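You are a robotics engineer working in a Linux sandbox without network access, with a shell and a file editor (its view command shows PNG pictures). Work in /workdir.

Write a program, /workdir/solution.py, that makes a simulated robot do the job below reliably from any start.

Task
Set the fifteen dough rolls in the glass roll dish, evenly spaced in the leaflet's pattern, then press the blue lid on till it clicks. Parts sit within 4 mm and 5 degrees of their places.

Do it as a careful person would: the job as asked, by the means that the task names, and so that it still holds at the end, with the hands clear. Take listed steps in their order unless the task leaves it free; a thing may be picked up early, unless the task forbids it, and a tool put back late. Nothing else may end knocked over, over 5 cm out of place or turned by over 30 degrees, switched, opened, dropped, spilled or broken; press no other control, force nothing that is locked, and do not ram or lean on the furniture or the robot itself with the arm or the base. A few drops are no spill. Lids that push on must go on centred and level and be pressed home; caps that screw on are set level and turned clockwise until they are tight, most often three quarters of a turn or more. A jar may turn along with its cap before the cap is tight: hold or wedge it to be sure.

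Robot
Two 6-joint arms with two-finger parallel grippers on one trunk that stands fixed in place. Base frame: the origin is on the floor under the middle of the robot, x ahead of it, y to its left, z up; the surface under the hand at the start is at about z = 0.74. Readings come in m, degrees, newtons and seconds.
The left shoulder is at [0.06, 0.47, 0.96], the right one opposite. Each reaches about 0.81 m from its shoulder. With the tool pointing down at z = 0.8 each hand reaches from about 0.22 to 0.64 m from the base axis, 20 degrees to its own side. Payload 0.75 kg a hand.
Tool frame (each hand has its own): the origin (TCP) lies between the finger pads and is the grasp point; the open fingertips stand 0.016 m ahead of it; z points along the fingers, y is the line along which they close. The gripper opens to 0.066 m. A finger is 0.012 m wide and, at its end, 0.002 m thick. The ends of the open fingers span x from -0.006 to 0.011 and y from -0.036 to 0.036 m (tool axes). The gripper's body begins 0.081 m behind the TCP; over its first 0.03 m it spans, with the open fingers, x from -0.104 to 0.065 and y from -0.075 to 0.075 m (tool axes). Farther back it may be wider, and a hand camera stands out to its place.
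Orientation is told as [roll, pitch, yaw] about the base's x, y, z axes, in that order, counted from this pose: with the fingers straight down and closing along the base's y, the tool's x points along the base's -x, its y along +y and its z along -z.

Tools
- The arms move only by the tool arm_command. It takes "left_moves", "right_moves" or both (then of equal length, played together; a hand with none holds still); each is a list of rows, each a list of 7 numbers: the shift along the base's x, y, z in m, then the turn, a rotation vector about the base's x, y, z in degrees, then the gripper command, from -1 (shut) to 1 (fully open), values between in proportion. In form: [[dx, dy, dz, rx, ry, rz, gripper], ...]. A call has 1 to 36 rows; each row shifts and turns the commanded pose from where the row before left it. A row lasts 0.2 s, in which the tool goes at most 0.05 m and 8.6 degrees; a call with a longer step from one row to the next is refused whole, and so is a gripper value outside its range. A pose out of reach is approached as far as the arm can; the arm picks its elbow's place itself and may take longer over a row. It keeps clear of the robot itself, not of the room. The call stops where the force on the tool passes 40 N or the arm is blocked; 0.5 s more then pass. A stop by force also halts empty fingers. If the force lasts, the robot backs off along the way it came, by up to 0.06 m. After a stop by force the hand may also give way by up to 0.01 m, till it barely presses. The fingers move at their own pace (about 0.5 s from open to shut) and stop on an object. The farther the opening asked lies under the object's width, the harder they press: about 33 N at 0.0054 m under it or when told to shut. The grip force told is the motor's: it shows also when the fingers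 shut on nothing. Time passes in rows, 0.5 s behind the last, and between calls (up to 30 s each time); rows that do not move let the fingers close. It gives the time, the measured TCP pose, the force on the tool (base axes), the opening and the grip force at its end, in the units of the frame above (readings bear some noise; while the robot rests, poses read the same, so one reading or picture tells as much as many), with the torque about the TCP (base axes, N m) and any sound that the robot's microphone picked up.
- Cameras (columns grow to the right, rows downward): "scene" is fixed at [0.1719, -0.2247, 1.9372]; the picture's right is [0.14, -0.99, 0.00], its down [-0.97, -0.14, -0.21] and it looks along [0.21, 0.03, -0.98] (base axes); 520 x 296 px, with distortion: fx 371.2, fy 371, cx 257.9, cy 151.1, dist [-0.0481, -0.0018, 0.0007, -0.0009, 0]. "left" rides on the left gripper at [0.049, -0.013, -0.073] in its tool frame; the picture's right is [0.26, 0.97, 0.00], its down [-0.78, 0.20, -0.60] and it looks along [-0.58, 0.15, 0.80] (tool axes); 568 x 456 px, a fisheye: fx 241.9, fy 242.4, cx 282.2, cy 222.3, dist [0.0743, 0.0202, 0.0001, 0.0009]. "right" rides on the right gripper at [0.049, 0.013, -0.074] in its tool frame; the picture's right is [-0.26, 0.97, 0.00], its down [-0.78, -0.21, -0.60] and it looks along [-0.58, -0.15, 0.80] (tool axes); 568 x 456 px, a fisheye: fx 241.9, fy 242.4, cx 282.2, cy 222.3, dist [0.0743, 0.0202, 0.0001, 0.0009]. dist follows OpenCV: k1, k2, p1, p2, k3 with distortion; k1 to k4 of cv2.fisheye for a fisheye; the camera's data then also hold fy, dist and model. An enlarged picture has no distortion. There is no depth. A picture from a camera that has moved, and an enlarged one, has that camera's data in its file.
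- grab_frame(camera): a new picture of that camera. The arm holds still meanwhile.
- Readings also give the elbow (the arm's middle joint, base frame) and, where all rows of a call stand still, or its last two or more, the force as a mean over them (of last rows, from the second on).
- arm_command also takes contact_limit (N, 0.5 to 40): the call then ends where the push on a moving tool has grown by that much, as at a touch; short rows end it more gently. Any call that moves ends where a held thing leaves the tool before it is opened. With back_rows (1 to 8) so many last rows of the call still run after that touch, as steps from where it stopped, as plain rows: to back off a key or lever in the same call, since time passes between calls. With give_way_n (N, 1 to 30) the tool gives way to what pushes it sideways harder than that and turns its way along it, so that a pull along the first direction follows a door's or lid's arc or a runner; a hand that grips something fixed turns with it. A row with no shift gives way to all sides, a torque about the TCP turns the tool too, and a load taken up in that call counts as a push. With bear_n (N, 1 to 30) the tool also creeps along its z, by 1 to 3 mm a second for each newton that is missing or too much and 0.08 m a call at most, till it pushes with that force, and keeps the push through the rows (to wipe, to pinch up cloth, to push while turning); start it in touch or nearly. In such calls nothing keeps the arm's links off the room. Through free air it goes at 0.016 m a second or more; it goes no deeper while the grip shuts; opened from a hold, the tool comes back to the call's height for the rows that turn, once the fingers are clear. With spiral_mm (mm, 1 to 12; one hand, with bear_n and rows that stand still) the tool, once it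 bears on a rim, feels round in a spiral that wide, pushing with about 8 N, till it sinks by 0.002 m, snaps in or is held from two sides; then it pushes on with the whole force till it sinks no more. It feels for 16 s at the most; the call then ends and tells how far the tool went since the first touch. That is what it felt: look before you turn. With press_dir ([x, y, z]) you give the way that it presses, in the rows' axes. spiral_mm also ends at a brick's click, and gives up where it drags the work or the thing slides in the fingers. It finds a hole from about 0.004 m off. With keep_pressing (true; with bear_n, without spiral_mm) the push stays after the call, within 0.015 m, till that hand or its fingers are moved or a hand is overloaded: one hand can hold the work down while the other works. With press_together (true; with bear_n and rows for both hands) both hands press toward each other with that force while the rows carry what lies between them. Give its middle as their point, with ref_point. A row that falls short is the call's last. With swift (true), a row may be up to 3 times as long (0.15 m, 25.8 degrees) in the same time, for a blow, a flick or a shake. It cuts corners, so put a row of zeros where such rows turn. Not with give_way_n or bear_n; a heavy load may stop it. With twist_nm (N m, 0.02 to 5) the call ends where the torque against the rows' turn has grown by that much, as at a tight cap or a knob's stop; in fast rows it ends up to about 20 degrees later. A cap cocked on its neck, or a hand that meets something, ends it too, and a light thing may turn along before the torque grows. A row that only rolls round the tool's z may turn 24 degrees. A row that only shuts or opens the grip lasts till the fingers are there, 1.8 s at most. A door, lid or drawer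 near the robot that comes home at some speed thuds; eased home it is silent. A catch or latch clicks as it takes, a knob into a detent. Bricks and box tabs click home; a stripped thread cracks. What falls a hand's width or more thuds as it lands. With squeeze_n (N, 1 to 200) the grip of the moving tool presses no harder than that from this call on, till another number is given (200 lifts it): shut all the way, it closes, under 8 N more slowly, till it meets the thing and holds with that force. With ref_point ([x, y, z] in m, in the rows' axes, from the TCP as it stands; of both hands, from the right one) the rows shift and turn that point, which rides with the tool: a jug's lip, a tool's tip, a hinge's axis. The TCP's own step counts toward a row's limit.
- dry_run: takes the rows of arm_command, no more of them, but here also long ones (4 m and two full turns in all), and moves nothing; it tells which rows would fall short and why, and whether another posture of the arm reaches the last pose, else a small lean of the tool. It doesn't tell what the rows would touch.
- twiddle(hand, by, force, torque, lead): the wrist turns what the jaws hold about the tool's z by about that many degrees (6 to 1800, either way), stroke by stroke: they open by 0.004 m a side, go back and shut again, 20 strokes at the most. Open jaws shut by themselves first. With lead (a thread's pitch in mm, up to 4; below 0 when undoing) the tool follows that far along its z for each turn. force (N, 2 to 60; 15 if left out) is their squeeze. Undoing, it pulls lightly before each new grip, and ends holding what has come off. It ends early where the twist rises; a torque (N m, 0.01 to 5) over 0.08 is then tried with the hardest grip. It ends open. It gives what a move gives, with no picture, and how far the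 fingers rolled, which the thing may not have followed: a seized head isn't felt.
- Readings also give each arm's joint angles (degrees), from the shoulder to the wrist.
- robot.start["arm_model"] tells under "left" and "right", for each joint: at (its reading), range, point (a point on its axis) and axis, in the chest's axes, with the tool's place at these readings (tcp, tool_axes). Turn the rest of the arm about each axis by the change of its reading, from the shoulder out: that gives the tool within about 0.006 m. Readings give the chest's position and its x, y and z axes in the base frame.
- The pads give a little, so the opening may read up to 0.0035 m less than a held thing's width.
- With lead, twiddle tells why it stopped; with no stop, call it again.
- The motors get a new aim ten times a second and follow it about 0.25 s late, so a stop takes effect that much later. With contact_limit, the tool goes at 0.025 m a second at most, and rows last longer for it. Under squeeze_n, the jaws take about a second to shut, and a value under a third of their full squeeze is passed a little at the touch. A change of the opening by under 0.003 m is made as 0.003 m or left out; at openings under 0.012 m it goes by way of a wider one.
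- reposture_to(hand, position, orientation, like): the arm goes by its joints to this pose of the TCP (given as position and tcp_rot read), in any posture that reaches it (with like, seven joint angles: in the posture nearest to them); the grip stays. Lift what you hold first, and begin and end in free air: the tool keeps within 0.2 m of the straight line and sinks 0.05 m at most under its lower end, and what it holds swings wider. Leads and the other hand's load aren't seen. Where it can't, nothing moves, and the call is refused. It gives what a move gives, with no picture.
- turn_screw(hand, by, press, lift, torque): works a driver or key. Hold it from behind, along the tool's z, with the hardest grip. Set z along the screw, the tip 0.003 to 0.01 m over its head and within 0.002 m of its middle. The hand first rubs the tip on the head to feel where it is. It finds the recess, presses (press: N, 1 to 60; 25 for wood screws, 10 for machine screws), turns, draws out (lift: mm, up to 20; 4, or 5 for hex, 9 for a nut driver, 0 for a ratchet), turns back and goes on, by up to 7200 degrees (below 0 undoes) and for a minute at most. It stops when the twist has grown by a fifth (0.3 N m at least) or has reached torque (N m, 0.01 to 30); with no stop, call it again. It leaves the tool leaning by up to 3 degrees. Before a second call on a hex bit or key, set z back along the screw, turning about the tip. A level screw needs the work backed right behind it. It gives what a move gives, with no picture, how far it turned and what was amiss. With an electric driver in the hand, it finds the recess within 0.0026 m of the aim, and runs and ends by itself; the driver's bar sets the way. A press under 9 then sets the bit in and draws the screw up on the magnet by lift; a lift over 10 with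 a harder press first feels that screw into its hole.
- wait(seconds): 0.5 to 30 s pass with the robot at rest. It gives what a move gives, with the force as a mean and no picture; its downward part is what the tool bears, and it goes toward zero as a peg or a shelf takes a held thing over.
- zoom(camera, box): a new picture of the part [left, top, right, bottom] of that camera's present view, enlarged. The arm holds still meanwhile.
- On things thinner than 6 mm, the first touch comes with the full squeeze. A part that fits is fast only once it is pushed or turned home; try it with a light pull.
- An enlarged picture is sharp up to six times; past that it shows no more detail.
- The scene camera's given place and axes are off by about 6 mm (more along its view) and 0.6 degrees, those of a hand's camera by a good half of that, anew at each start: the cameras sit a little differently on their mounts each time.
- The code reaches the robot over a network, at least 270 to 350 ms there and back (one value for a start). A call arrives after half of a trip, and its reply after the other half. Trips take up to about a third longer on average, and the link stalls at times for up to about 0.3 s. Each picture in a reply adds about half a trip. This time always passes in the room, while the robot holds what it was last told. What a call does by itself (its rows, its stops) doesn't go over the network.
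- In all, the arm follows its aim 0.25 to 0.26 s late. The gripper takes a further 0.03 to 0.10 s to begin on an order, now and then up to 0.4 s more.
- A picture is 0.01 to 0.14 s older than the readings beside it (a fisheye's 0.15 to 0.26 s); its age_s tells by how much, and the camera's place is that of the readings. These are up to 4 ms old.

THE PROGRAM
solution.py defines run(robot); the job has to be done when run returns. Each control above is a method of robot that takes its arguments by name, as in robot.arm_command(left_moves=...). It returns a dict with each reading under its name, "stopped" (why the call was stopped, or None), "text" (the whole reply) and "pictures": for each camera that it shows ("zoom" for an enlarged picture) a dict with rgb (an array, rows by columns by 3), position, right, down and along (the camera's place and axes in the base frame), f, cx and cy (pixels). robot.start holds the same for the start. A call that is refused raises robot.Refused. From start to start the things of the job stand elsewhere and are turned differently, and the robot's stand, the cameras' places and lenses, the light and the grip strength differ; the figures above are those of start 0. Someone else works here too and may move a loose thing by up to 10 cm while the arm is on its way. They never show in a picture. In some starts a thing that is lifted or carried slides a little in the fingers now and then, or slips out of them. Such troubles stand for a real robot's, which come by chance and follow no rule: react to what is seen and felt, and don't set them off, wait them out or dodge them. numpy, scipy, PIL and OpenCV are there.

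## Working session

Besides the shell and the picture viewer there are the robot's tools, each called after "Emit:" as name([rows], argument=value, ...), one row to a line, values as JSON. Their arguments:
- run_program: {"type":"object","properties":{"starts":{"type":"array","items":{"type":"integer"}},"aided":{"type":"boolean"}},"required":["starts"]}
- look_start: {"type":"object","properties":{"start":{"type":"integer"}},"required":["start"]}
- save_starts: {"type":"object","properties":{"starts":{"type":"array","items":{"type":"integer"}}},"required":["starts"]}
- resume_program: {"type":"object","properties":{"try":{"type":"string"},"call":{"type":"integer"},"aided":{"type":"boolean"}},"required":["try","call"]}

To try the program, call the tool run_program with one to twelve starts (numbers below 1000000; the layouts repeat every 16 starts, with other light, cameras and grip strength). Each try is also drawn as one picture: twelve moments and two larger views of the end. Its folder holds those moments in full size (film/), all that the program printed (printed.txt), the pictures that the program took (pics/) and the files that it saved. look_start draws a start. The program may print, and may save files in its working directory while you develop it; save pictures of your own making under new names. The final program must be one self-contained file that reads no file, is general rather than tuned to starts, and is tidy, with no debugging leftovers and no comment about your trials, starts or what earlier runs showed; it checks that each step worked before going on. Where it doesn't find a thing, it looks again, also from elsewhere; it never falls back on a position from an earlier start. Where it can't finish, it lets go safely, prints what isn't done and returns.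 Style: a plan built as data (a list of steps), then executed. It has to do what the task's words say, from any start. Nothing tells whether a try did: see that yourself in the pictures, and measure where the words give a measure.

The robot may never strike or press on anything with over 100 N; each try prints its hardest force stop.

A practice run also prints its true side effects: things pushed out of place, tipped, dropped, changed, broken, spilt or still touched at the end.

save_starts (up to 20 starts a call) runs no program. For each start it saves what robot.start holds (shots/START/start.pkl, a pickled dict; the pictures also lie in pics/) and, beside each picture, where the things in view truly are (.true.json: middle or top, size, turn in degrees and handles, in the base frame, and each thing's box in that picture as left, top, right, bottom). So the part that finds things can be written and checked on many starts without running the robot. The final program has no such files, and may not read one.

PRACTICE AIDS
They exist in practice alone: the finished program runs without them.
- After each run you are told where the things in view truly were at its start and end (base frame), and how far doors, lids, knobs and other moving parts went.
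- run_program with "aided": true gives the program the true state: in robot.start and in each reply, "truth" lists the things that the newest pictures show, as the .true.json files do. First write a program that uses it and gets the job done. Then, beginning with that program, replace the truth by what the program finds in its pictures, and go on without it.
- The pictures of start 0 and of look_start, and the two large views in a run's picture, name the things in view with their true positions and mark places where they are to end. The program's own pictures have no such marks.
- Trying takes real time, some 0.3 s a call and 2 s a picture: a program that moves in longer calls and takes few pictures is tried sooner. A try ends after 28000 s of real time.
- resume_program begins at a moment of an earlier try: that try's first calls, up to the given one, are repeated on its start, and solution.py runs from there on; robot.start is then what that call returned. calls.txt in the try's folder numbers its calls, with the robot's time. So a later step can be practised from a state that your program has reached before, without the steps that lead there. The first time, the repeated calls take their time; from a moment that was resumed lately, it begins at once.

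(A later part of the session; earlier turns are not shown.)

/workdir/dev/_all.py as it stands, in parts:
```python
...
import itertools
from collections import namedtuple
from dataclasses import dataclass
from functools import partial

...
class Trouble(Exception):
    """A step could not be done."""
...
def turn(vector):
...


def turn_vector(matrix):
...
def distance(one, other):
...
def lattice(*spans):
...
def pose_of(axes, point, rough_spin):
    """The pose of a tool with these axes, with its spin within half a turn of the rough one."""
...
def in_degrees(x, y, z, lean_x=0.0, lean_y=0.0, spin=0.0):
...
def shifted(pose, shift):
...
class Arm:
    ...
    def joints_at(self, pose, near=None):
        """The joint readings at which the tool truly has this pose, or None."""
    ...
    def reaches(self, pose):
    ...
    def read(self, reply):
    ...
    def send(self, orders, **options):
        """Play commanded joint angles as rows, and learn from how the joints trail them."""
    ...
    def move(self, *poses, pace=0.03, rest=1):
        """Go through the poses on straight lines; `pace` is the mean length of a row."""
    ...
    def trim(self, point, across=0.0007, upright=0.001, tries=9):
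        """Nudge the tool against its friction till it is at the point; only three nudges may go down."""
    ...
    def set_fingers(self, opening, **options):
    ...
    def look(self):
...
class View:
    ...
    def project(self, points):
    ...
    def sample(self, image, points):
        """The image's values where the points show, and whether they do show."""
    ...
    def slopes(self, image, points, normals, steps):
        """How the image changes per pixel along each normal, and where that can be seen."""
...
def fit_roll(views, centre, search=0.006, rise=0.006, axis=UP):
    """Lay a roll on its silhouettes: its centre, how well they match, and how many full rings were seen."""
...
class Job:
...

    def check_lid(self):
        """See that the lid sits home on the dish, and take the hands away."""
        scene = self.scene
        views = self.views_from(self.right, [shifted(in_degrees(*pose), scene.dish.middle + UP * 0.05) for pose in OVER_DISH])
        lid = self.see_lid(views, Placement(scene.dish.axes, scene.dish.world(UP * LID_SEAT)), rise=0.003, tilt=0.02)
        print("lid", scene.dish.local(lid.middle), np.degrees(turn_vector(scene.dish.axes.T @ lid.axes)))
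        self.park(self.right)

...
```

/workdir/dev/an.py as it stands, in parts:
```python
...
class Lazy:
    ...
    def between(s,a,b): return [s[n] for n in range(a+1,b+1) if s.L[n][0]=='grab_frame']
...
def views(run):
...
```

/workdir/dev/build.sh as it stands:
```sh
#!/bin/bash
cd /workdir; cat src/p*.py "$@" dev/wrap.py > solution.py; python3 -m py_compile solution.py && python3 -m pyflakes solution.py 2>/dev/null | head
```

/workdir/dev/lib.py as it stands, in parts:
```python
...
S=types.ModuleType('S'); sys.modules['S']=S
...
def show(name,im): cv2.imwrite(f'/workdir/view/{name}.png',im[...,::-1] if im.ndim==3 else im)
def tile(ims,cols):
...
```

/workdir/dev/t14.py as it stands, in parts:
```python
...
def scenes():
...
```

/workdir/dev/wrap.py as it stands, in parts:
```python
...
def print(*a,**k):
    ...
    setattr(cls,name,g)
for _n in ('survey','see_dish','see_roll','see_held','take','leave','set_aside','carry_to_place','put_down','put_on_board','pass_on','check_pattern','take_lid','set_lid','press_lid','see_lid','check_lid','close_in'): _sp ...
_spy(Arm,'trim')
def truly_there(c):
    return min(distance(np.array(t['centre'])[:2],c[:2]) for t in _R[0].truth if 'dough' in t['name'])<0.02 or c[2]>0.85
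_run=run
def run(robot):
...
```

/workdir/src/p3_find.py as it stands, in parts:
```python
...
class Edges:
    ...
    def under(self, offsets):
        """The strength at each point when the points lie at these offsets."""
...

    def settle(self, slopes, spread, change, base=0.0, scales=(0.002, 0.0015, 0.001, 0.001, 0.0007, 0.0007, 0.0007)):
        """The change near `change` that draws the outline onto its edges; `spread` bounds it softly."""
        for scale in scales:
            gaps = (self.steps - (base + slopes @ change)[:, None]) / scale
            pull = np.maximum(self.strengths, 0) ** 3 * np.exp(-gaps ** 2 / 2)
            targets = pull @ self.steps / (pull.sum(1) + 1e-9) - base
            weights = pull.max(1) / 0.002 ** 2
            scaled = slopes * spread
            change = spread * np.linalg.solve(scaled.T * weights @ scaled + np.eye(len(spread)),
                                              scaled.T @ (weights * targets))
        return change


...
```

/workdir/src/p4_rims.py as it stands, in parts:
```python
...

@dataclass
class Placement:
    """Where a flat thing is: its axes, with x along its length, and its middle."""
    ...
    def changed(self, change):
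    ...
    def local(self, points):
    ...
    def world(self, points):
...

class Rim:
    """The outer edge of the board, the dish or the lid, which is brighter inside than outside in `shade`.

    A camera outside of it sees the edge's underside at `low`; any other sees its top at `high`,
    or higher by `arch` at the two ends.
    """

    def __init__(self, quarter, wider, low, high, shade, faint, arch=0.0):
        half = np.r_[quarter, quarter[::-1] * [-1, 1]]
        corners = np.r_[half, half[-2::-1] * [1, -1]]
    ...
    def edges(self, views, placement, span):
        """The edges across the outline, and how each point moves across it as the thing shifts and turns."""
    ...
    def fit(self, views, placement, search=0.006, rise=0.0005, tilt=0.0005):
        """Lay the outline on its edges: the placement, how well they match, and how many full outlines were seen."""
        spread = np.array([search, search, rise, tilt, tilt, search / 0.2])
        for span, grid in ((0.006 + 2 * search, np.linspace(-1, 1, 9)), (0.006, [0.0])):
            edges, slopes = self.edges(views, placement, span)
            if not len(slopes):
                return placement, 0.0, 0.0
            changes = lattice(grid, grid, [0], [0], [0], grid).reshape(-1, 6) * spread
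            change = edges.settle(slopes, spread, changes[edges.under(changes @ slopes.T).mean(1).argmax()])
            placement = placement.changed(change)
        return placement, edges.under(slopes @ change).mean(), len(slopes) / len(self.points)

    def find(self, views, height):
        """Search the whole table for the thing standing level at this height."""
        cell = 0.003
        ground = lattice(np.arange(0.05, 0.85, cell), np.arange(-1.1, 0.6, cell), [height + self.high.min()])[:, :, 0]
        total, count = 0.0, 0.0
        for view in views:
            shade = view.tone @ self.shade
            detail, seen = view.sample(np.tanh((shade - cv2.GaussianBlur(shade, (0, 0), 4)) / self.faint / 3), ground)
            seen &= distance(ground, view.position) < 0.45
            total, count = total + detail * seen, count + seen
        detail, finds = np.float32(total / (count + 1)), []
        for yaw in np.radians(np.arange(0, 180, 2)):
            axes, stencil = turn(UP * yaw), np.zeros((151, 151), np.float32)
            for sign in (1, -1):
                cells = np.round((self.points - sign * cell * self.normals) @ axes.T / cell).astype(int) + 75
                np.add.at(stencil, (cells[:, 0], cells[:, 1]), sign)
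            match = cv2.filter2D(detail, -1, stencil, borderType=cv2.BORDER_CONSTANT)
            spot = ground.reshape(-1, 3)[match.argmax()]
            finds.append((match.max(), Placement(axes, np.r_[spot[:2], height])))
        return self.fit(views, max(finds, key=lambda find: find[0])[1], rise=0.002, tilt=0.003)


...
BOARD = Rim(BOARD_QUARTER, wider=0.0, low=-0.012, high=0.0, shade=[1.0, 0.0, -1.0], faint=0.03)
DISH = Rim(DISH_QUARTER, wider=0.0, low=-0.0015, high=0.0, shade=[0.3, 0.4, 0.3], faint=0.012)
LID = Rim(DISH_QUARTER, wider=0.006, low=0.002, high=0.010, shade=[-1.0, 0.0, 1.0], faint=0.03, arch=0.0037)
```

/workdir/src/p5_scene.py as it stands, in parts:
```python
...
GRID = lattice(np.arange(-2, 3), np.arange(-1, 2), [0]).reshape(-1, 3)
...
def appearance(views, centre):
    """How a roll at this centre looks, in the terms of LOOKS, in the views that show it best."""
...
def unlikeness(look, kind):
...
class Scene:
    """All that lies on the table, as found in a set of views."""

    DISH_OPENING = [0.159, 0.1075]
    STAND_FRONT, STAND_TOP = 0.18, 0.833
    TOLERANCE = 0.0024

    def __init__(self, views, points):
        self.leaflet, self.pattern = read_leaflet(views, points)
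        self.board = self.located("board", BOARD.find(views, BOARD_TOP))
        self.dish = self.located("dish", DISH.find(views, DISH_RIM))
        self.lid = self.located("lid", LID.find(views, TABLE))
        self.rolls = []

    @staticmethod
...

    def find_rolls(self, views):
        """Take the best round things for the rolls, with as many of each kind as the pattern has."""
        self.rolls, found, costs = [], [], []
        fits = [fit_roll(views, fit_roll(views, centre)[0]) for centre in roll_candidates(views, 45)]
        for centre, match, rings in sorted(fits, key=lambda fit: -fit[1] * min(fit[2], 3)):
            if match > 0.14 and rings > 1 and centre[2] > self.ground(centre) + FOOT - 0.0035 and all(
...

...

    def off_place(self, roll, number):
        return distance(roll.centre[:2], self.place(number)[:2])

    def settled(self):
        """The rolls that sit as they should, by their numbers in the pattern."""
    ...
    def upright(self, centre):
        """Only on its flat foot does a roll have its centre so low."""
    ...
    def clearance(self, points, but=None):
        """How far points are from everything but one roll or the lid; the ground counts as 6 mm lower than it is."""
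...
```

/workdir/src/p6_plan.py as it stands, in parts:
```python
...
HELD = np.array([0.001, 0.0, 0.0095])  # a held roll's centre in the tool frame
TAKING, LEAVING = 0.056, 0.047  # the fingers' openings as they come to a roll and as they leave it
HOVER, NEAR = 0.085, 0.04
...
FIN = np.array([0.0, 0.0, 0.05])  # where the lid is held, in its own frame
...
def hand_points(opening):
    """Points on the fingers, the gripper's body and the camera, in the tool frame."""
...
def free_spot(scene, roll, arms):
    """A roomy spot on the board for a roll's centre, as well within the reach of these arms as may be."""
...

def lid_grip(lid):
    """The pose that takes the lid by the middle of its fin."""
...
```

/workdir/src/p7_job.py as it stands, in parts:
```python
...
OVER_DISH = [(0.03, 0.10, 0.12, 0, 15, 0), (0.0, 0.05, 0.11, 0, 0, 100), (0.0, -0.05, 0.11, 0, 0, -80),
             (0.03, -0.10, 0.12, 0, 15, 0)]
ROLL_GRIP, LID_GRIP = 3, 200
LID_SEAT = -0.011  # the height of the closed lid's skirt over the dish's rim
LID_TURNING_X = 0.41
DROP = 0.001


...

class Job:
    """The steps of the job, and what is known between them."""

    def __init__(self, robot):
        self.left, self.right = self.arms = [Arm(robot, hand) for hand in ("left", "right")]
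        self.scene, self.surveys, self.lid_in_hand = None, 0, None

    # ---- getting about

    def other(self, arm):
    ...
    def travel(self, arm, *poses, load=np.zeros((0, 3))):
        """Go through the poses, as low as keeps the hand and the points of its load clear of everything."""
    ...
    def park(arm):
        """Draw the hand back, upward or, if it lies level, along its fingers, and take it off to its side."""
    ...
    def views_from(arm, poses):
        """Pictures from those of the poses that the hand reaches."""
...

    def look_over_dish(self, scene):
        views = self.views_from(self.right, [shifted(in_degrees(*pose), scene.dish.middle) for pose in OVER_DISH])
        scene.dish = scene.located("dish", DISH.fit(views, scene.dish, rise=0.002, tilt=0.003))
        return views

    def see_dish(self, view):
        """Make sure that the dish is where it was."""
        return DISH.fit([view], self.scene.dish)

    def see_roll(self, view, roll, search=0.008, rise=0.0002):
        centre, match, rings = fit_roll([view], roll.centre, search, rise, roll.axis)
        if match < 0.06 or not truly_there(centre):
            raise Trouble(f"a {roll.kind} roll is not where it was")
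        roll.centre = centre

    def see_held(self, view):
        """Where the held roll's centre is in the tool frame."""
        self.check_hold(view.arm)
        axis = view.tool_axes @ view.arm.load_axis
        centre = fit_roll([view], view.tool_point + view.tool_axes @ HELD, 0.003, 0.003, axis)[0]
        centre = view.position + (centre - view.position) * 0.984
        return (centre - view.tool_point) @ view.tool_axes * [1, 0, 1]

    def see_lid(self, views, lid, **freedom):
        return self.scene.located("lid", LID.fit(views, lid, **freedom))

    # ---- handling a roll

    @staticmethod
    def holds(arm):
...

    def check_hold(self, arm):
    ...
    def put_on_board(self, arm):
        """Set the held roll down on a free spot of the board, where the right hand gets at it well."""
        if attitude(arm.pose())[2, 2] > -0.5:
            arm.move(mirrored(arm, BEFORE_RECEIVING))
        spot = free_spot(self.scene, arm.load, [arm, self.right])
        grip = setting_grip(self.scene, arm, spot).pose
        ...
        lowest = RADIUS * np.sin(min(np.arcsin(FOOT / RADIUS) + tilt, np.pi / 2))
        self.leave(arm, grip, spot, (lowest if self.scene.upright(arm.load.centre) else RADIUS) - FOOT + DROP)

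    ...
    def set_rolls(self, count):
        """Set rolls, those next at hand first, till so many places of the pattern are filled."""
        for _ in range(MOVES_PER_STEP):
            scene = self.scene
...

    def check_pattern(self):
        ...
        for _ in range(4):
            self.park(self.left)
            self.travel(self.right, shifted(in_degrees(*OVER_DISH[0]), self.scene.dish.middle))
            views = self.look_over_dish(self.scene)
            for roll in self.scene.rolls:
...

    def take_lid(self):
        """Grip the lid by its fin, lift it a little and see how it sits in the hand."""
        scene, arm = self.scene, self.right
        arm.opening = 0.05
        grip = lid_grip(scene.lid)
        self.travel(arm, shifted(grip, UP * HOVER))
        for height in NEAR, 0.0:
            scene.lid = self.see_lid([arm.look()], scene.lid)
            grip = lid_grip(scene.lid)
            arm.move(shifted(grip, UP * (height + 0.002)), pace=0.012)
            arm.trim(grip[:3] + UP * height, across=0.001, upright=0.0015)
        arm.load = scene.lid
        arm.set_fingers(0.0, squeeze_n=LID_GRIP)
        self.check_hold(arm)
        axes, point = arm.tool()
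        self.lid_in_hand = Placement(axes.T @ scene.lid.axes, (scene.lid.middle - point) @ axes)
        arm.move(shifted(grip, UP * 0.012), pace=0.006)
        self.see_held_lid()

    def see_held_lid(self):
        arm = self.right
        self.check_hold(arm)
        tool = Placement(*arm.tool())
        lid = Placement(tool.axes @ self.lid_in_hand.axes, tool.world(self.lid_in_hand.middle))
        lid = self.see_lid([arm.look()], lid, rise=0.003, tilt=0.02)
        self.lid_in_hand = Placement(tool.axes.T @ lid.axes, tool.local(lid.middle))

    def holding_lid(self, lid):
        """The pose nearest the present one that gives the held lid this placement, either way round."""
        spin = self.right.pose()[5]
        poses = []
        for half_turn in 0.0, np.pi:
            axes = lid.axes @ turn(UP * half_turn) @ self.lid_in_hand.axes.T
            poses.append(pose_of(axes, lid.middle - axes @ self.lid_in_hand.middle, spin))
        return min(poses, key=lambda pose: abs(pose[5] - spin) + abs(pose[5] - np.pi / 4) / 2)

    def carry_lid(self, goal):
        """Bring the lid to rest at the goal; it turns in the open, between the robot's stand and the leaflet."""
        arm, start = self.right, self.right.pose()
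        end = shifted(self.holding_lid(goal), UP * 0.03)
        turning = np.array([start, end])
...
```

View /workdir/view/a.png

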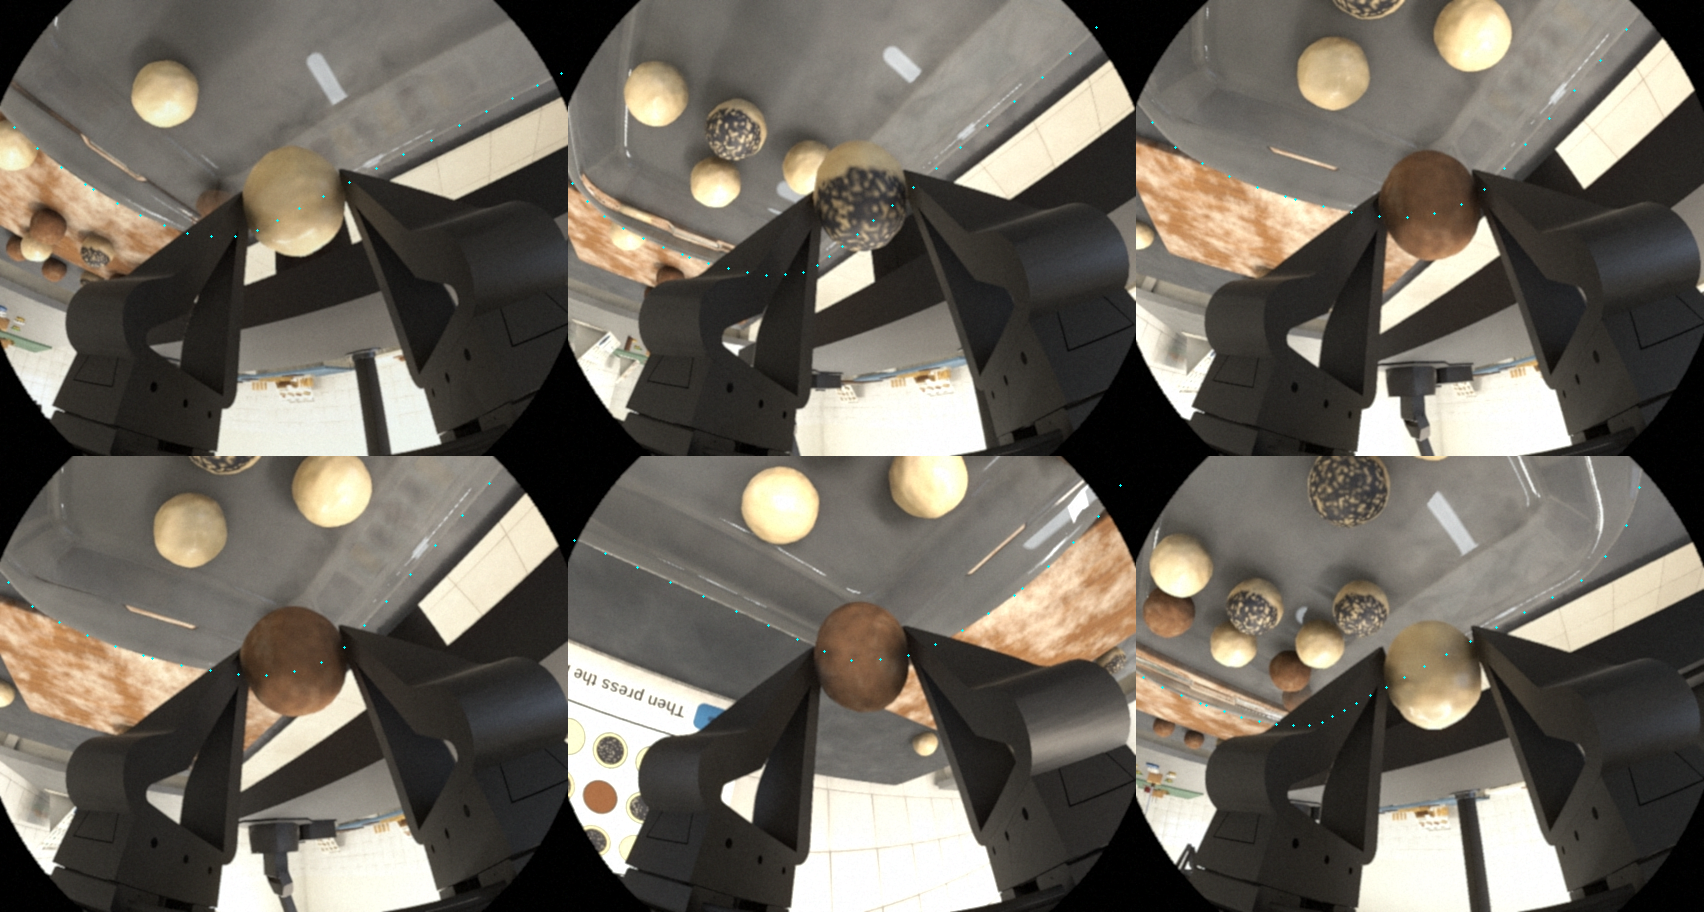

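```bash
cd /workdir && cp -r src dev/src_bak1 && python3 - <<'E'
s=open('src/p3_find.py').read()
old=s[s.index('    def settle(self, slopes'):s.index('            gaps = (self.steps - (base')]
new='''    def settle(self, slopes, spread, change, base=0.0, pull_from=0.002):
        """The change near `change` that draws the outline onto its edges; `spread` bounds it softly."""
        for scale in pull_from * np.array([1.0, 0.75, 0.5, 0.5, 0.35, 0.35, 0.35]):
'''
s=s.replace(old,new); open('src/p3_find.py','w').write(s)
s=open('src/p4_rims.py').read()
s=s.replace('''            change = edges.settle(slopes, spread, changes[edges.under(changes @ slopes.T).mean(1).argmax()])
            placement = placement.changed(change)
''','''            change = changes[edges.under(changes @ slopes.T).mean(1).argmax()]
            change = edges.settle(slopes, spread, change, pull_from=max(span / 9, 0.002))
            placement = placement.changed(change)
''')
s=s.replace('''        cell = 0.003
        ground = lattice(np.arange(0.05, 0.85, cell), np.arange(-1.1, 0.6, cell), [height + self.high.min()])[:, :, 0]
        total, count = 0.0, 0.0
        for view in views:
            shade = view.tone @ self.shade
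            detail, seen = view.sample(np.tanh((shade - cv2.GaussianBlur(shade, (0, 0), 4)) / self.faint / 3), ground)
            seen &= distance(ground, view.position) < 0.45
            total, count = total + detail * seen, count + seen
        detail, finds = np.float32(total / (count + 1)), []
''','''        def sharpened(tone):
            shade = tone @ self.shade
            return np.tanh((shade - cv2.GaussianBlur(shade, (0, 0), 4)) / self.faint / 3)

        (ground, detail), finds = from_above(views, height, sharpened), []
''')
s=s.replace("sign * cell * self.normals) @ axes.T / cell)","sign * CELL * self.normals) @ axes.T / CELL)")
s=s.replace('''            spot = ground.reshape(-1, 3)[match.argmax()]
            finds.append((match.max(), Placement(axes, np.r_[spot[:2], height])))
''','''            finds.append((match.max(), Placement(axes, ground.reshape(-1, 3)[match.argmax()])))
''')
s=s.replace('''class Rim:
''','''def from_above(views, height, measure):
    """Points all over the table at this height, and the mean there of what `measure` makes of the pictures."""
    ground = lattice(np.arange(0.05, 0.85, CELL), np.arange(-1.1, 0.6, CELL), [height])[:, :, 0]
    total, count = 0.0, 0.0
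    for view in views:
        values, seen = view.sample(np.float32(measure(view.tone)), ground)
        seen &= distance(ground, view.position) < 0.45
        total, count = total + values * seen, count + seen
    return ground, np.float32(total / (count + 1))


class Rim:
''')
s=s.replace('''@dataclass
class Placement:''','''CELL = 0.003


@dataclass
class Placement:''')
s+='''

def fit_lid(views, lid, search):
    """Lay the lid's outline on its edges, from a guess that may be off by `search` and tilted to match."""
    while search > 0.006:
        lid = LID.fit(views, lid, search, rise=search / 2, tilt=4 * search)[0]
        search /= 1.5
    return LID.fit(views, lid, rise=0.003, tilt=0.02)


def find_lid(views):
    """Search for the lid, wherever it lies or leans, starting from the largest blue patch."""
    ground, blue = from_above(views, TABLE + 0.03, lambda tone: tone @ LID.shade > 0.35)
    patches, count = ndimage.label(blue > 0.4)
    if not count:
        return None, 0.0, 0.0
    patch = ground[patches == np.bincount(patches.flat)[1:].argmax() + 1]
    middle, _, angle = box = cv2.minAreaRect(np.float32(patch[:, :2]))
    yaw = np.radians(angle + 90 * (box[1][1] > box[1][0]))
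    return fit_lid(views, Placement(turn(UP * yaw), np.r_[middle, TABLE + 0.02]), 0.04)
'''
open('src/p4_rims.py','w').write(s)
E
cat > dev/t28.py <<'E'
import sys,time; sys.path.insert(0,'dev')
from mk import *
def rep(tag,V,ref):
    t=time.time(); p,m,r=S.find_lid(V); d=np.degrees(S.turn_vector(ref.axes.T@p.axes@(S.turn(S.UP*np.pi) if p.axes[:,0]@ref.axes[:,0]<0 else np.eye(3))))
    print(tag,'m %.2f r %.1f'%(m,r),mm(ref.local(p.middle)),d.round(2),p.middle.round(3),'%.1fs'%(time.time()-t),flush=True)
for d in old(): rep(d.run,d.V[:21],d.scene.lid)
for run in sorted(glob.glob('runs/010*')):
    L,N,arms,V=views(run)
    for n in N:
        if n['name']=='check_lid':
            D=S.Placement(**n['dish']); rep(run+' on dish',V.between(n['n0'],n['n1']),S.Placement(D.axes,D.world(S.UP*S.LID_SEAT)))
E
timeout 570 python3 dev/t28.py
```

```text
runs/007_start32 m 0.75 r 2.2 -0.0 -0.2 -1.3 [-0.24 -0.08 -0.05] [ 0.382 -0.629  0.739] 0.8s
runs/007_start33 m 0.74 r 2.6 0.1 0.2 -1.5 [-0.1   0.38 -0.  ] [ 0.459 -0.566  0.736] 0.7s
runs/007_start34 m 0.81 r 1.6 -0.3 0.5 -2.7 [-1.09  0.02 -0.21] [ 0.418 -0.729  0.731] 0.7s
runs/007_start37 m 0.73 r 2.6 0.7 -0.2 -0.4 [-0.44 -0.05 -0.03] [ 0.476 -0.569  0.739] 0.7s
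runs/007_start38 m 0.82 r 1.3 -1.2 -0.3 -1.5 [-0.05 -0.57  0.  ] [ 0.46  -0.73   0.735] 0.7s
runs/007_start39 m 0.79 r 2.3 0.5 0.4 -1.9 [-0.38  0.35  0.06] [ 0.392 -0.624  0.735] 0.8s
runs/007_start40 m 0.79 r 1.7 0.0 0.4 -1.8 [-0.33  0.04 -0.01] [ 0.394 -0.728  0.738] 0.8s
runs/007_start41 m 0.76 r 2.9 0.2 0.1 -0.8 [0.07 0.38 0.02] [ 0.442 -0.537  0.739] 0.7s
runs/007_start42 m 0.81 r 2.7 0.5 -0.2 -1.5 [ 0.33  0.24 -0.07] [ 0.388 -0.575  0.737] 0.6s
runs/007_start43 m 0.79 r 1.7 0.4 -0.2 -1.3 [ 0.17  0.06 -0.05] [ 0.48  -0.668  0.739] 0.6s
runs/007_start44 m 0.78 r 2.7 0.0 0.3 -1.3 [-0.02  0.16  0.01] [ 0.423 -0.536  0.737] 0.7s
runs/007_start45 m 0.71 r 2.0 -0.2 0.1 -1.3 [ 0.1   0.13 -0.09] [ 0.298 -0.626  0.736] 0.7s
runs/010_start14 on dish m 0.74 r 1.9 -0.2 0.6 -0.6 [ 0.48  0.02 -0.43] [ 0.352 -0.154  0.784] 0.2s
runs/010_start2 on dish m 0.78 r 2.0 -1.1 0.3 -1.1 [ 0.46 -0.22  0.3 ] [ 0.368 -0.365  0.781] 0.2s
runs/010_start8 on dish m 0.74 r 2.0 -0.6 1.2 -0.7 [ 0.07 -0.2   0.1 ] [ 0.35  -0.363  0.782] 0.2s
```

```bash
cd /workdir && cat > dev/t29.py <<'E'
import sys,time; sys.path.insert(0,'dev')
from mk import *
rng=np.random.default_rng(0)
def diff(ref,p):
    d=np.degrees(S.turn_vector(ref.axes.T@p.axes@(S.turn(S.UP*np.pi) if p.axes[:,0]@ref.axes[:,0]<0 else np.eye(3)))); return np.r_[ref.local(p.middle)*1000,d]
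for run in sorted(glob.glob('runs/010*')):
    L,N,arms,V=views(run)
    for n in N:
        if n['name']=='see_lid' and len(n['args'][0])==1 and 'out' in n:
            v=V[n['n0']]; old=S.Placement(**n['out']); g=S.Placement(**n['args'][1]); ref,m,r=S.fit_lid([v],g,0.006); w,mw,_=S.fit_lid([v],g,0.02); res=[]
            for _ in range(12):
                a=rng.uniform(0,6.3); d=rng.uniform(0.02,0.1); p,m2,r2=S.fit_lid([v],ref.changed(np.array([d*np.cos(a),d*np.sin(a),0,0,0,rng.uniform(-.1,.1)])),0.006); res.append(m2)
            ok=0; bad=[]
            for _ in range(12):
                p,m2,r2=S.fit_lid([v],ref.changed(np.r_[rng.uniform(-.01,.01,3),rng.uniform(-.1,.1,3)]),0.02); e=diff(ref,p)
                bad.append(np.abs(e[:3]).max())
            print(run[-7:],v.n,'w%.3f'%v.width,'m %.2f r %.2f'%(m,r),'vs old',diff(old,ref).round(1),'wide',diff(ref,w).round(1),'moved m',np.sort(res)[-3:].round(2),'slid err',np.sort(bad)[[6,-2,-1]].round(1),flush=True)
E
timeout 570 python3 dev/t29.py
```

```text
start14 3086 w0.049 m 0.80 r 0.43 vs old [ 3.8 -0.3 -0.1  0.2 -0.2 -0.1] wide [-0.2 -0.6 -0.1  0.5 -0.   0. ] moved m [0.19 0.3  0.36] slid err [0.6 0.6 0.6]
start14 3090 w0.049 m 0.78 r 0.36 vs old [ 4.2 -0.4  0.2  0.2 -0.4 -0.2] wide [ 2.2 -0.8  0.1  0.5  0.3  0. ] moved m [0.14 0.18 0.43] slid err [2.2 2.3 2.3]
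start14 3095 w0.015 m 0.76 r 0.21 vs old [ 2.8 -0.1 -0.2 -0.1 -0.6 -0.1] wide [ 5.6  0.1  0.2  0.1  0.6 -0.2] moved m [0.13 0.4  0.62] slid err [5.2 6.4 6.4]
start14 3098 w0.015 m 0.72 r 0.22 vs old [ 2.3 -0.2 -0.2 -0.1 -0.7 -0.2] wide [14.7  1.4 -0.1 -0.2  1.8  1. ] moved m [0.26 0.27 0.35] slid err [14.5 15.  15.7]
_start2 488 w0.050 m 0.78 r 0.42 vs old [ 3.3 -0.1 -0.5  0.  -0.2  0. ] wide [-0.4 -0.2 -0.1  0.2 -0.1 -0. ] moved m [0.16 0.56 0.63] slid err [ 0.5  0.5 39. ]
_start2 497 w0.050 m 0.75 r 0.38 vs old [ 3.7 -0.  -0.1  0.  -0.4 -0.1] wide [1.3 0.  0.1 0.  0.2 0. ] moved m [0.16 0.19 0.2 ] slid err [1.4 1.9 1.9]
_start2 502 w0.015 m 0.72 r 0.24 vs old [ 2.8 -0.  -0.2 -0.1 -0.6  0.1] wide [ 5.1 -0.1  0.2  0.1  0.5 -0.1] moved m [0.5  0.57 0.7 ] slid err [ 6.1 30.7 32.6]
_start2 505 w0.015 m 0.80 r 0.24 vs old [ 3.  -0.1 -0.3 -0.1 -0.6  0. ] wide [ 5.9  0.2  0.2  0.   0.6 -0. ] moved m [0.45 0.57 0.67] slid err [6.  6.6 6.6]
_start8 463 w0.051 m 0.78 r 0.44 vs old [ 3.6  0.  -0.8  0.  -0.   0.1] wide [-0.4 -0.2 -0.1  0.1 -0.1 -0. ] moved m [0.09 0.57 0.58] slid err [0.4 0.4 0.4]
_start8 465 w0.051 m 0.75 r 0.38 vs old [ 4.1 -0.1 -0.3  0.  -0.2 -0. ] wide [ 1.9 -0.2  0.1  0.1  0.3  0.1] moved m [0.29 0.54 0.66] slid err [ 1.9  2.  36.5]
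_start8 470 w0.015 m 0.72 r 0.23 vs old [ 2.4 -0.1 -0.2 -0.  -0.5 -0.1] wide [ 6.  -0.8  0.   0.4  0.6  0.2] moved m [0.14 0.14 0.15] slid err [30.3 32.5 33. ]
_start8 473 w0.015 m 0.74 r 0.23 vs old [ 2.5 -0.2 -0.2 -0.  -0.7 -0.2] wide [ 0.2  1.1  0.3 -0.4 -0.  -0.7] moved m [0.17 0.26 0.32] slid err [ 2.2 20.9 22.2]
_start8 491 w0.015 m 0.71 r 0.23 vs old [ 1.2 -0.  -0.2 -0.  -0.3 -0. ] wide [ 8.   0.6  0.1 -0.2  0.9  0.5] moved m [0.28 0.4  0.53] slid err [ 9.4 33.1 34. ]
_start8 566 w0.050 m 0.78 r 0.44 vs old [ 2.7  0.  -1.1 -0.  -0.1  0.1] wide [-0.7 -0.1 -0.1  0.1 -0.1 -0. ] moved m [0.45 0.45 0.57] slid err [0.6 0.7 0.7]
_start8 569 w0.050 m 0.75 r 0.38 vs old [ 3.4 -0.  -0.6  0.  -0.3  0.1] wide [ 1.2  0.   0.1 -0.   0.2  0.1] moved m [0.24 0.43 0.45] slid err [ 1.2  1.3 35.2]
_start8 574 w0.015 m 0.72 r 0.23 vs old [ 2.5 -0.  -0.2 -0.  -0.5 -0.1] wide [ 4.8 -0.2  0.1  0.1  0.4  0.2] moved m [0.16 0.66 0.72] slid err [29.7 31.8 32.6]
_start8 577 w0.015 m 0.76 r 0.23 vs old [ 2.6 -0.1 -0.3 -0.1 -0.6 -0. ] wide [ 2.2  1.1  0.3 -0.4  0.2 -0.1] moved m [0.31 0.33 0.46] slid err [ 2.1 12.6 23.9]
```

```bash
cd /workdir && cat > dev/t30.py <<'E'
import sys,time; sys.path.insert(0,'dev')
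from mk import *
ims=[]
for run,ns in(('runs/010_start8',(463,470,473)),('runs/010_start2',(497,502,505))):
    L,N,arms,V=views(run)
    for n in N:
        if n['name']=='see_lid' and n['n0'] in ns:
            v=V[n['n0']]; p,m,r=S.fit_lid([v],S.Placement(**n['args'][1]),0.006); im=v.rgb.copy(); im[v.clear==0]=im[v.clear==0]*0.8
            for q in v.project(p.world(S.LID.points+S.LID.high[:,None]*S.UP)[::2]): cv2.circle(im,tuple(q.round().astype(int).tolist()),1,(255,0,0),-1)
            for q in v.project(p.world(np.array([[x,y,0.052] for x in(-.048,.048) for y in(-.007,0,.007)]))): cv2.circle(im,tuple(q.round().astype(int).tolist()),1,(255,255,0),-1)
            ims.append(im)
show('a',tile(ims,3))
E
timeout 570 python3 dev/t30.py
```

```text
(no output)
```

View /workdir/view/a.png

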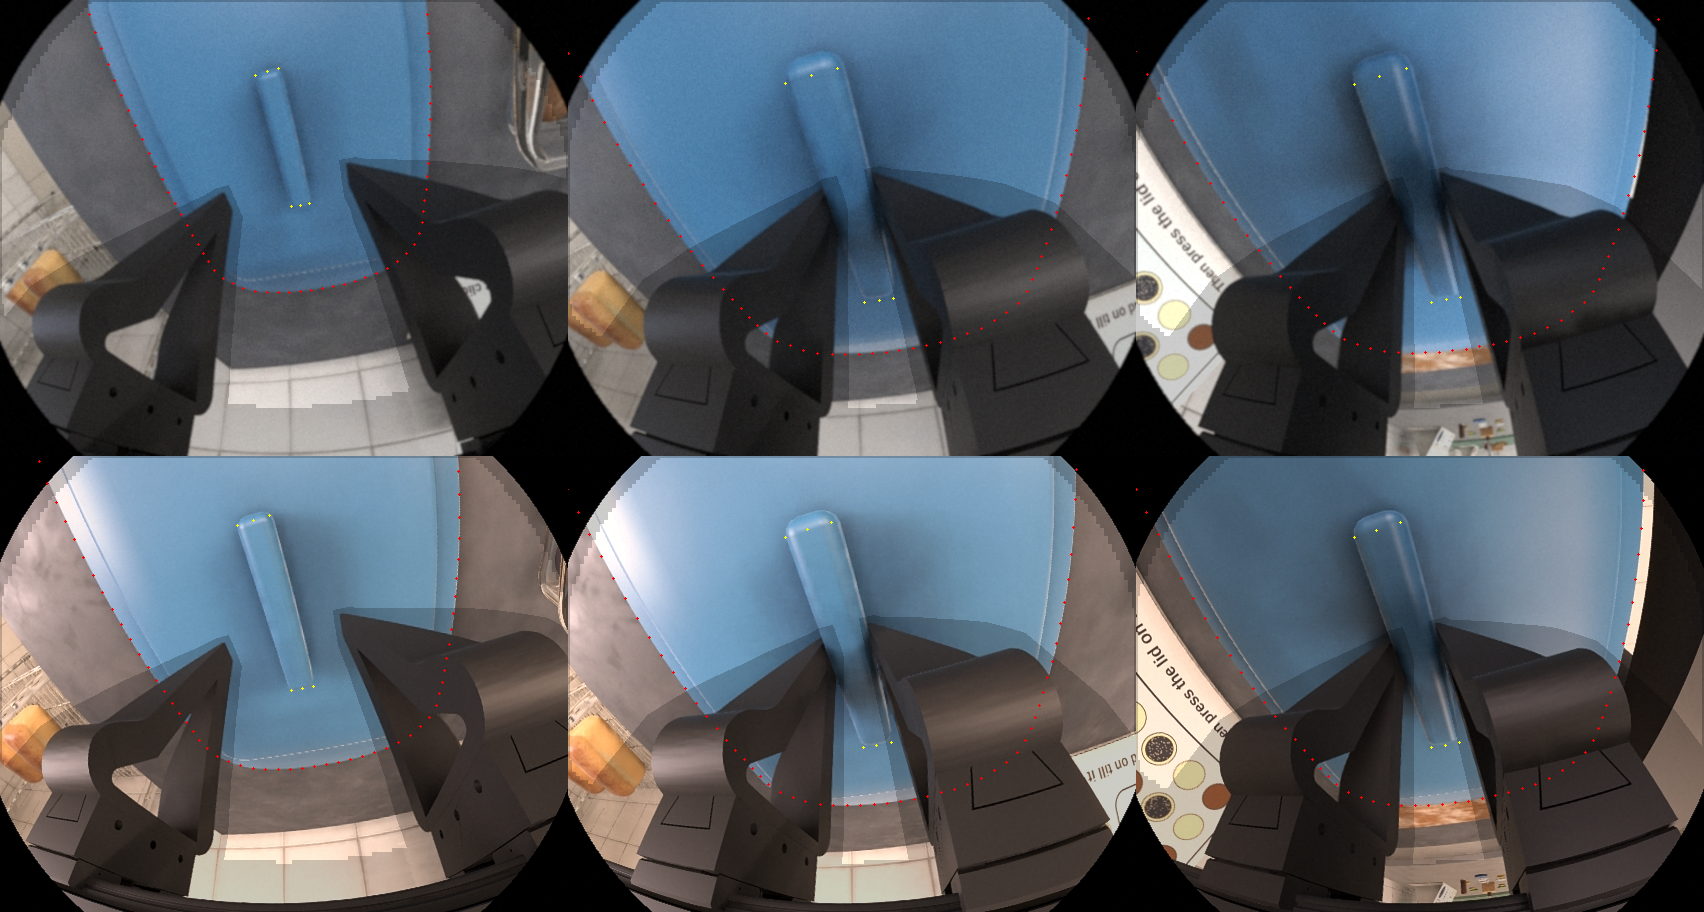

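```bash
cd /workdir && python3 - <<'E'
s=open('src/p1_arm.py').read()
s=s.replace("from collections import namedtuple\n","from collections import namedtuple\nfrom contextlib import suppress\n")
open('src/p1_arm.py','w').write(s)

s=open('src/p5_scene.py').read()
old=s[s.index('        self.board = self.located("board"'):s.index('    def find_rolls(')]
new='''        self.board = located("board", BOARD.find(views, BOARD_TOP))
        self.dish = located("dish", DISH.find(views, DISH_RIM))
        self.lid = located("lid", find_lid(views))
        self.rolls = []

'''
s=s.replace(old,new)
s=s.replace('''    def off_place(self''','''    def seat(self):
        """The placement of the lid when it is closed."""
        return Placement(self.dish.axes, self.dish.world(UP * self.LID_SEAT))

    def off_place(self''')
s=s.replace("    TOLERANCE = 0.0024\n","    LID_SEAT = -0.011  # the height of the closed lid's skirt over the dish's rim\n    TOLERANCE = 0.0024\n")
open('src/p5_scene.py','w').write(s)

s=open('src/p4_rims.py').read()
s+='''

def located(name, fit, least_match=0.4):
    placement, match, outlines = fit
    if match < least_match or outlines < 0.15:
        raise Trouble(f"the {name} was not found")
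    return placement
'''
open('src/p4_rims.py','w').write(s)

s=open('src/p6_plan.py').read()
s=s[:s.index('def lid_grip(')]+'''def lid_grip(lid, above=0.0):
    """The pose that takes the lid by the middle of its fin, or one so far above it."""
    spin = (lid.yaw + np.radians(60)) % np.pi - np.radians(60)
    return pose_of(lid.axes @ turn(UP * (spin - lid.yaw)) @ DOWN, lid.world(FIN + UP * above), spin)
'''
open('src/p6_plan.py','w').write(s)

s=open('src/p7_job.py').read()
s=s.replace('''ROLL_GRIP, LID_GRIP = 3, 200
LID_SEAT = -0.011  # the height of the closed lid's skirt over the dish's rim
LID_TURNING_X = 0.41
DROP = 0.001
''','''# Poses of the left hand from there.
BESIDE_DISH = [(0.04, 0.30, 0.15, -38, -8, -100), (-0.05, 0.29, 0.16, -38, -8, -80)]
LID_TURNING_X = 0.41
ROLL_GRIP, LID_GRIP, LID_PRESSES = 3, 200, (14, 22, 30)  # newtons
DROP = 0.001
MOVES_PER_ROLL = 8
TROUBLES = 15
''')
s=s.replace('''class Job:
''','''def around(thing, poses, higher=0.0):
    return [shifted(in_degrees(*pose), thing.middle + UP * higher) for pose in poses]


class Job:
''')
s=s.replace('''        self.scene, self.surveys, self.lid_in_hand = None, 0, None
''','''        self.scene, self.surveys, self.missed = None, 0, []
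        self.lid_in_hand, self.lid_spot = None, None
''')
old=s[s.index('    def look_over_dish('):s.index('    def see_held(')]
new='''    def look_over_dish(self, scene):
        views = self.views_from(self.right, around(scene.dish, OVER_DISH))
        scene.dish = located("dish", DISH.fit(views, scene.dish, rise=0.002, tilt=0.003))
        return views

    def see_dish(self, view):
        """Make sure that the dish is where it was; if this view leaves a doubt, look from all sides and come back."""
        if DISH.fit([view], self.scene.dish, search=0.003)[1] < 0.35:
            back = self.right.pose()
            self.travel(self.right, around(self.scene.dish, OVER_DISH)[0])
            self.look_over_dish(self.scene)
            self.travel(self.right, back)

    def see_roll(self, view, roll, search=0.008, rise=0.0002):
        """Measure a roll anew. A faint outline counts only if its place and colours are as expected.

        A roll that was missed once, and that a survey has found at the same spot since, is known to be there.
        """
        centre, match, _ = fit_roll([view], roll.centre, search, rise, roll.axis)
        doubt = 20 * distance(centre, roll.centre) + 0.04 * unlikeness(appearance([view], centre), roll.kind)
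        if match > min(doubt, 0.25) or any(arm.load is roll for arm in self.arms):
            roll.centre = centre
        elif all(distance(roll.centre, spot) > 0.005 for spot in self.missed):
            self.missed.append(roll.centre)
            raise Trouble(f"a {roll.kind} roll is not where it was")

'''
s=s.replace(old,new)
old=s[s.index('    def see_lid('):s.index('    # ---- handling a roll')]
new='''    def see_held_lid(self, others=(), search=0.006):
        """Measure how the lid sits in the right hand, with other views besides that hand's; say where it is."""
        self.check_hold(self.right)
        tool = Placement(*self.right.tool())
        lid = Placement(tool.axes @ self.lid_in_hand.axes, tool.world(self.lid_in_hand.middle))
        lid = located("lid", fit_lid([self.right.look(), *others], lid, search))
        self.lid_in_hand = Placement(tool.axes.T @ lid.axes, tool.local(lid.middle))
        return lid

    def check_seat(self, lid, higher):
        """The lid must be centred and level on the dish, and at most so much higher than when closed."""
        seat = self.scene.seat()
        off, level = seat.local(lid.middle), lid.axes[:, 2] @ seat.axes[:, 2] > np.cos(np.radians(2.5))
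        if not (level and distance(off[:2], 0) < 0.005 and off[2] < higher):
            raise Trouble("the lid does not sit centred and level on the dish")

'''
s=s.replace(old,new)
s=s.replace("spot = free_spot(self.scene, arm.load, [arm, self.right])","upright = self.scene.upright(arm.load.centre)\n        spot = free_spot(self.scene, arm.load, [arm, self.right] if upright else [arm])")
s=s.replace("(lowest if self.scene.upright(arm.load.centre) else RADIUS)","(lowest if upright else RADIUS)")
s=s.replace('"""Set the held roll down on a free spot of the board, where the right hand gets at it well."""','"""Set the held roll down on the board: if it stood upright, near the right hand, else well in the open."""')
s=s.replace("MOVES_PER_STEP","MOVES_PER_ROLL")
s=s.replace("self.travel(self.right, shifted(in_degrees(*OVER_DISH[0]), self.scene.dish.middle))\n            views","self.travel(self.right, around(self.scene.dish, OVER_DISH)[0])\n            views")
s=s.replace("            self.park(self.left)\n            self.travel(self.right, around","            self.travel(self.right, around")
s=s[:s.index('    def take_lid(')]+'''    def take_lid(self):
        """Grip the lid by its fin and lift it a little."""
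        scene, arm = self.scene, self.right
        arm.opening = 0.05
        self.travel(arm, lid_grip(scene.lid, HOVER))
        for height in NEAR, 0.0:
            scene.lid = located("lid", LID.fit([arm.look()], scene.lid, rise=0.002), least_match=0.55)
            arm.move(lid_grip(scene.lid, height + 0.002), pace=0.012)
            arm.trim(lid_grip(scene.lid, height)[:3], across=0.001, upright=0.0015)
        arm.load, self.lid_spot = scene.lid, self.lid_spot or scene.lid
        tool = Placement(*arm.tool())
        self.lid_in_hand = Placement(tool.axes.T @ scene.lid.axes, tool.local(scene.lid.middle))
        arm.set_fingers(0.0, squeeze_n=LID_GRIP)
        self.check_hold(arm)
        arm.move(shifted(lid_grip(scene.lid), UP * 0.012), pace=0.006)
        self.see_held_lid()

    def holding_lid(self, lid):
        """The pose nearest the present one that gives the held lid this placement, either way round."""
        spin = self.right.pose()[5]
        poses = []
        for half_turn in 0.0, np.pi:
            axes = lid.axes @ turn(UP * half_turn) @ self.lid_in_hand.axes.T
            poses.append(pose_of(axes, lid.middle - axes @ self.lid_in_hand.middle, spin))
        return min(poses, key=lambda pose: abs(pose[5] - spin) + abs(pose[5] - np.pi / 4) / 2)

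    def carry_lid(self, goal):
        """Bring the lid to just above the goal; it turns in the open, between the robot's stand and the leaflet."""
        start, end = self.right.pose(), shifted(self.holding_lid(goal), UP * 0.03)
        turning = np.array([start, end])
        turning[:, :3] = LID_TURNING_X, min(start[1], end[1]), min(start[2], end[2])
        outline = self.lid_in_hand.world(np.vstack([LID.points * scale for scale in (1, 0.5)]))
        self.travel(self.right, *turning, end, load=outline)
        self.check_hold(self.right)

    def lower_lid(self, goal):
        arm, pose = self.right, self.holding_lid(goal)
        for height in 0.016, 0.012:
            arm.move(shifted(pose, UP * (height + 0.002)), pace=0.006)
            arm.trim(pose[:3] + UP * height)
        arm.move(pose, pace=0.004, rest=3)

    def set_lid(self):
        """Lay the lid on the dish, centred and level, with the left hand's camera watching it."""
        seat = self.scene.seat()
        self.carry_lid(seat)
        self.see_held_lid(self.views_from(self.left, around(self.scene.dish, BESIDE_DISH)), search=0.015)
        self.right.heard = ""
        self.lower_lid(seat)
        self.check_seat(self.see_held_lid([self.left.look()]), higher=0.007)
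        self.park(self.left)

    def clicked(self):
        return "snap" in self.right.heard

    def press_lid(self):
        """Press on the lid's fin, harder each time, till it clicks."""
        for force in LID_PRESSES:
            if not self.clicked():
                self.right.send([self.right.order] * 10, bear_n=force)
        if not self.clicked():
            raise Trouble("the lid does not click")

    def check_lid(self):
        """Let go of the lid and see that it stays home on the dish."""
        self.let_go(self.right)
        views = self.views_from(self.right, around(self.scene.dish, OVER_DISH, higher=0.05))
        self.check_seat(located("lid", find_lid(views)), higher=0.004)

    @staticmethod
    def let_go(arm):
        if arm.load is not None:
            arm.load = None
            arm.set_fingers(min(arm.width + 0.03, OPEN))
            arm.move(shifted(arm.pose(), UP * HOVER), pace=0.015)

    def clear_hands(self):
        for arm in self.arms:
            self.park(arm)

    # ---- after a trouble

    def put_down(self):
        """Set down whatever is still held: a roll on the board, the lid where it was."""
        for arm in self.arms:
            if arm.load is None:
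                continue
            if not self.holds(arm) or arm.load is self.other(arm).load and self.holds(self.other(arm)):
                arm.load = None
                arm.set_fingers(TAKING)
            elif isinstance(arm.load, Roll):
                self.park(self.other(arm))
                self.put_on_board(arm)
            else:
                self.put_lid_back()

    def put_lid_back(self):
        self.right.move(shifted(self.right.pose(), UP * 0.015), pace=0.005)
        self.carry_lid(self.lid_spot)
        with suppress(Trouble):
            self.see_held_lid()
        self.lower_lid(self.lid_spot)
        self.let_go(self.right)

    def uncover_dish(self):
        """Look for a lid that has been lifted, and put it back if it lies on the dish or leans on it."""
        if self.lid_spot is not None:
            self.clear_hands()
            self.right.opening = OPEN
            poses = around(self.lid_spot, OVER_DISH, higher=0.13) + around(self.scene.dish, OVER_DISH, higher=0.08)
            self.scene.lid = located("lid", find_lid(self.views_from(self.right, poses)))
            if self.scene.lid.middle[2] > TABLE + 0.008:
                self.take_lid()
                self.put_lid_back()
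            self.lid_spot = None

    def give_up(self):
        """Let go of what is held, as low as there is room for, and take the hands away."""
        for arm in self.arms:
            with suppress(Trouble):
                if arm.load is not None and not self.clicked():
                    axes, point = arm.tool()
                    load = [HELD + [0, 0, RADIUS]] if isinstance(arm.load, Roll) else self.lid_in_hand.world(LID.points)
                    room = self.scene.clearance(point + np.vstack([load, hand_points(OPEN)]) @ axes.T, but=arm.load)
                    arm.move(shifted(arm.pose(), -UP * max(room.min() - 0.006, 0)), pace=0.012)
            with suppress(Trouble):
                self.let_go(arm)
                self.park(arm)


def run(robot):
    job = Job(robot)
    recovery = [("put down what is held", job.put_down),
                ("uncover the dish", job.uncover_dish)]
    work = [("look the table over", job.survey),
            *((f"set roll {count}", partial(job.set_rolls, count)) for count in range(1, len(GRID) + 1)),
            ("check the pattern", job.check_pattern),
            ("take the lid", job.take_lid),
            ("lay the lid on the dish", job.set_lid),
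            ("press the lid home", job.press_lid)]
    finish = [("check the lid", job.check_lid),
              ("clear the hands", job.clear_hands)]
    plan, troubles = work + finish, 0
    while plan:
        name, step = plan[0]
        try:
            step()
            plan = plan[1:]
        except Trouble as trouble:
            print(f"Trouble in step '{name}': {trouble}.")
            troubles += 1
            if troubles == TROUBLES:
                job.give_up()
                print("Not done:", ", ".join(name for name, _ in plan))
                return
            plan = finish if job.clicked() else recovery + work + finish
    print("Done: the fifteen rolls are in the pattern and the lid has clicked.")
'''
open('src/p7_job.py','w').write(s)
s=open('dev/wrap.py').read()
s=s[:s.index('def truly_there')]+s[s.index('_run=run'):]
s=s.replace("'see_lid','check_lid'","'see_held_lid','check_seat','uncover_dish','put_lid_back','check_lid'")
open('dev/wrap.py','w').write(s)
E
dev/build.sh; cat > dev/t31.py <<'E'
import sys; sys.path.insert(0,'dev')
from t14 import *
SC=scenes(); L,arms,V=settled('runs/007_start41'); a=arms['left']; r=arms['right']
for sc in SC:
    print(sc.dish.middle.round(2),[(a.reaches(p),None if a.joints_at(p) is None else np.degrees(a.joints_at(p)).round().tolist()) for p in S.around(sc.dish,S.BESIDE_DISH)],[r.reaches(p) for p in S.around(sc.lid,S.OVER_DISH,0.13)+S.around(sc.dish,S.OVER_DISH,0.08)].count(True))
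E
python3 dev/t31.py
```

```text
[ 0.35 -0.26  0.8 ] [(True, [46.0, 20.0, 94.0, 33.0, 36.0, -75.0]), (True, [57.0, 11.0, 105.0, 27.0, 29.0, -42.0])] 8
[ 0.34 -0.21  0.79] [(True, [42.0, 13.0, 105.0, 38.0, 35.0, -83.0]), (True, [54.0, 3.0, 117.0, 32.0, 28.0, -50.0])] 8
[ 0.37 -0.36  0.79] [(True, [53.0, 37.0, 65.0, 22.0, 43.0, -58.0]), (True, [62.0, 28.0, 79.0, 17.0, 36.0, -28.0])] 7
[ 0.41 -0.21  0.79] [(True, [36.0, 22.0, 91.0, 37.0, 43.0, -85.0]), (True, [45.0, 11.0, 106.0, 36.0, 35.0, -59.0])] 7
[ 0.33 -0.3   0.79] [(True, [52.0, 23.0, 90.0, 28.0, 35.0, -66.0]), (True, [63.0, 15.0, 100.0, 20.0, 28.0, -31.0])] 7
[ 0.36 -0.25  0.79] [(True, [44.0, 20.0, 95.0, 35.0, 37.0, -78.0]), (True, [54.0, 10.0, 107.0, 30.0, 30.0, -47.0])] 8
[ 0.35 -0.36  0.8 ] [(True, [54.0, 35.0, 69.0, 22.0, 42.0, -57.0]), (True, [64.0, 26.0, 82.0, 16.0, 35.0, -26.0])] 8
[ 0.38 -0.15  0.8 ] [(True, [31.0, 12.0, 106.0, 42.0, 42.0, -95.0]), (True, [41.0, -0.0, 120.0, 41.0, 34.0, -67.0])] 7
[ 0.37 -0.2   0.79] [(True, [38.0, 15.0, 101.0, 39.0, 39.0, -87.0]), (True, [49.0, 4.0, 115.0, 36.0, 31.0, -57.0])] 8
[ 0.34 -0.24  0.79] [(True, [46.0, 17.0, 99.0, 35.0, 35.0, -77.0]), (True, [57.0, 7.0, 110.0, 28.0, 28.0, -44.0])] 7
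[ 0.33 -0.15  0.8 ] [(True, [36.0, 6.0, 115.0, 43.0, 37.0, -93.0]), (True, [48.0, -6.0, 127.0, 38.0, 30.0, -59.0])] 8
[ 0.33 -0.2   0.79] [(True, [42.0, 10.0, 108.0, 39.0, 35.0, -85.0]), (True, [54.0, 0.0, 120.0, 33.0, 27.0, -50.0])] 8
```

```bash
cd /workdir && grep -h "heard" runs/010_*/trace.txt | sed 's/\[call [0-9]*\]//' | sort | uniq -c | sort -rn | head
```

```text
      3     ['heard: snap']
```

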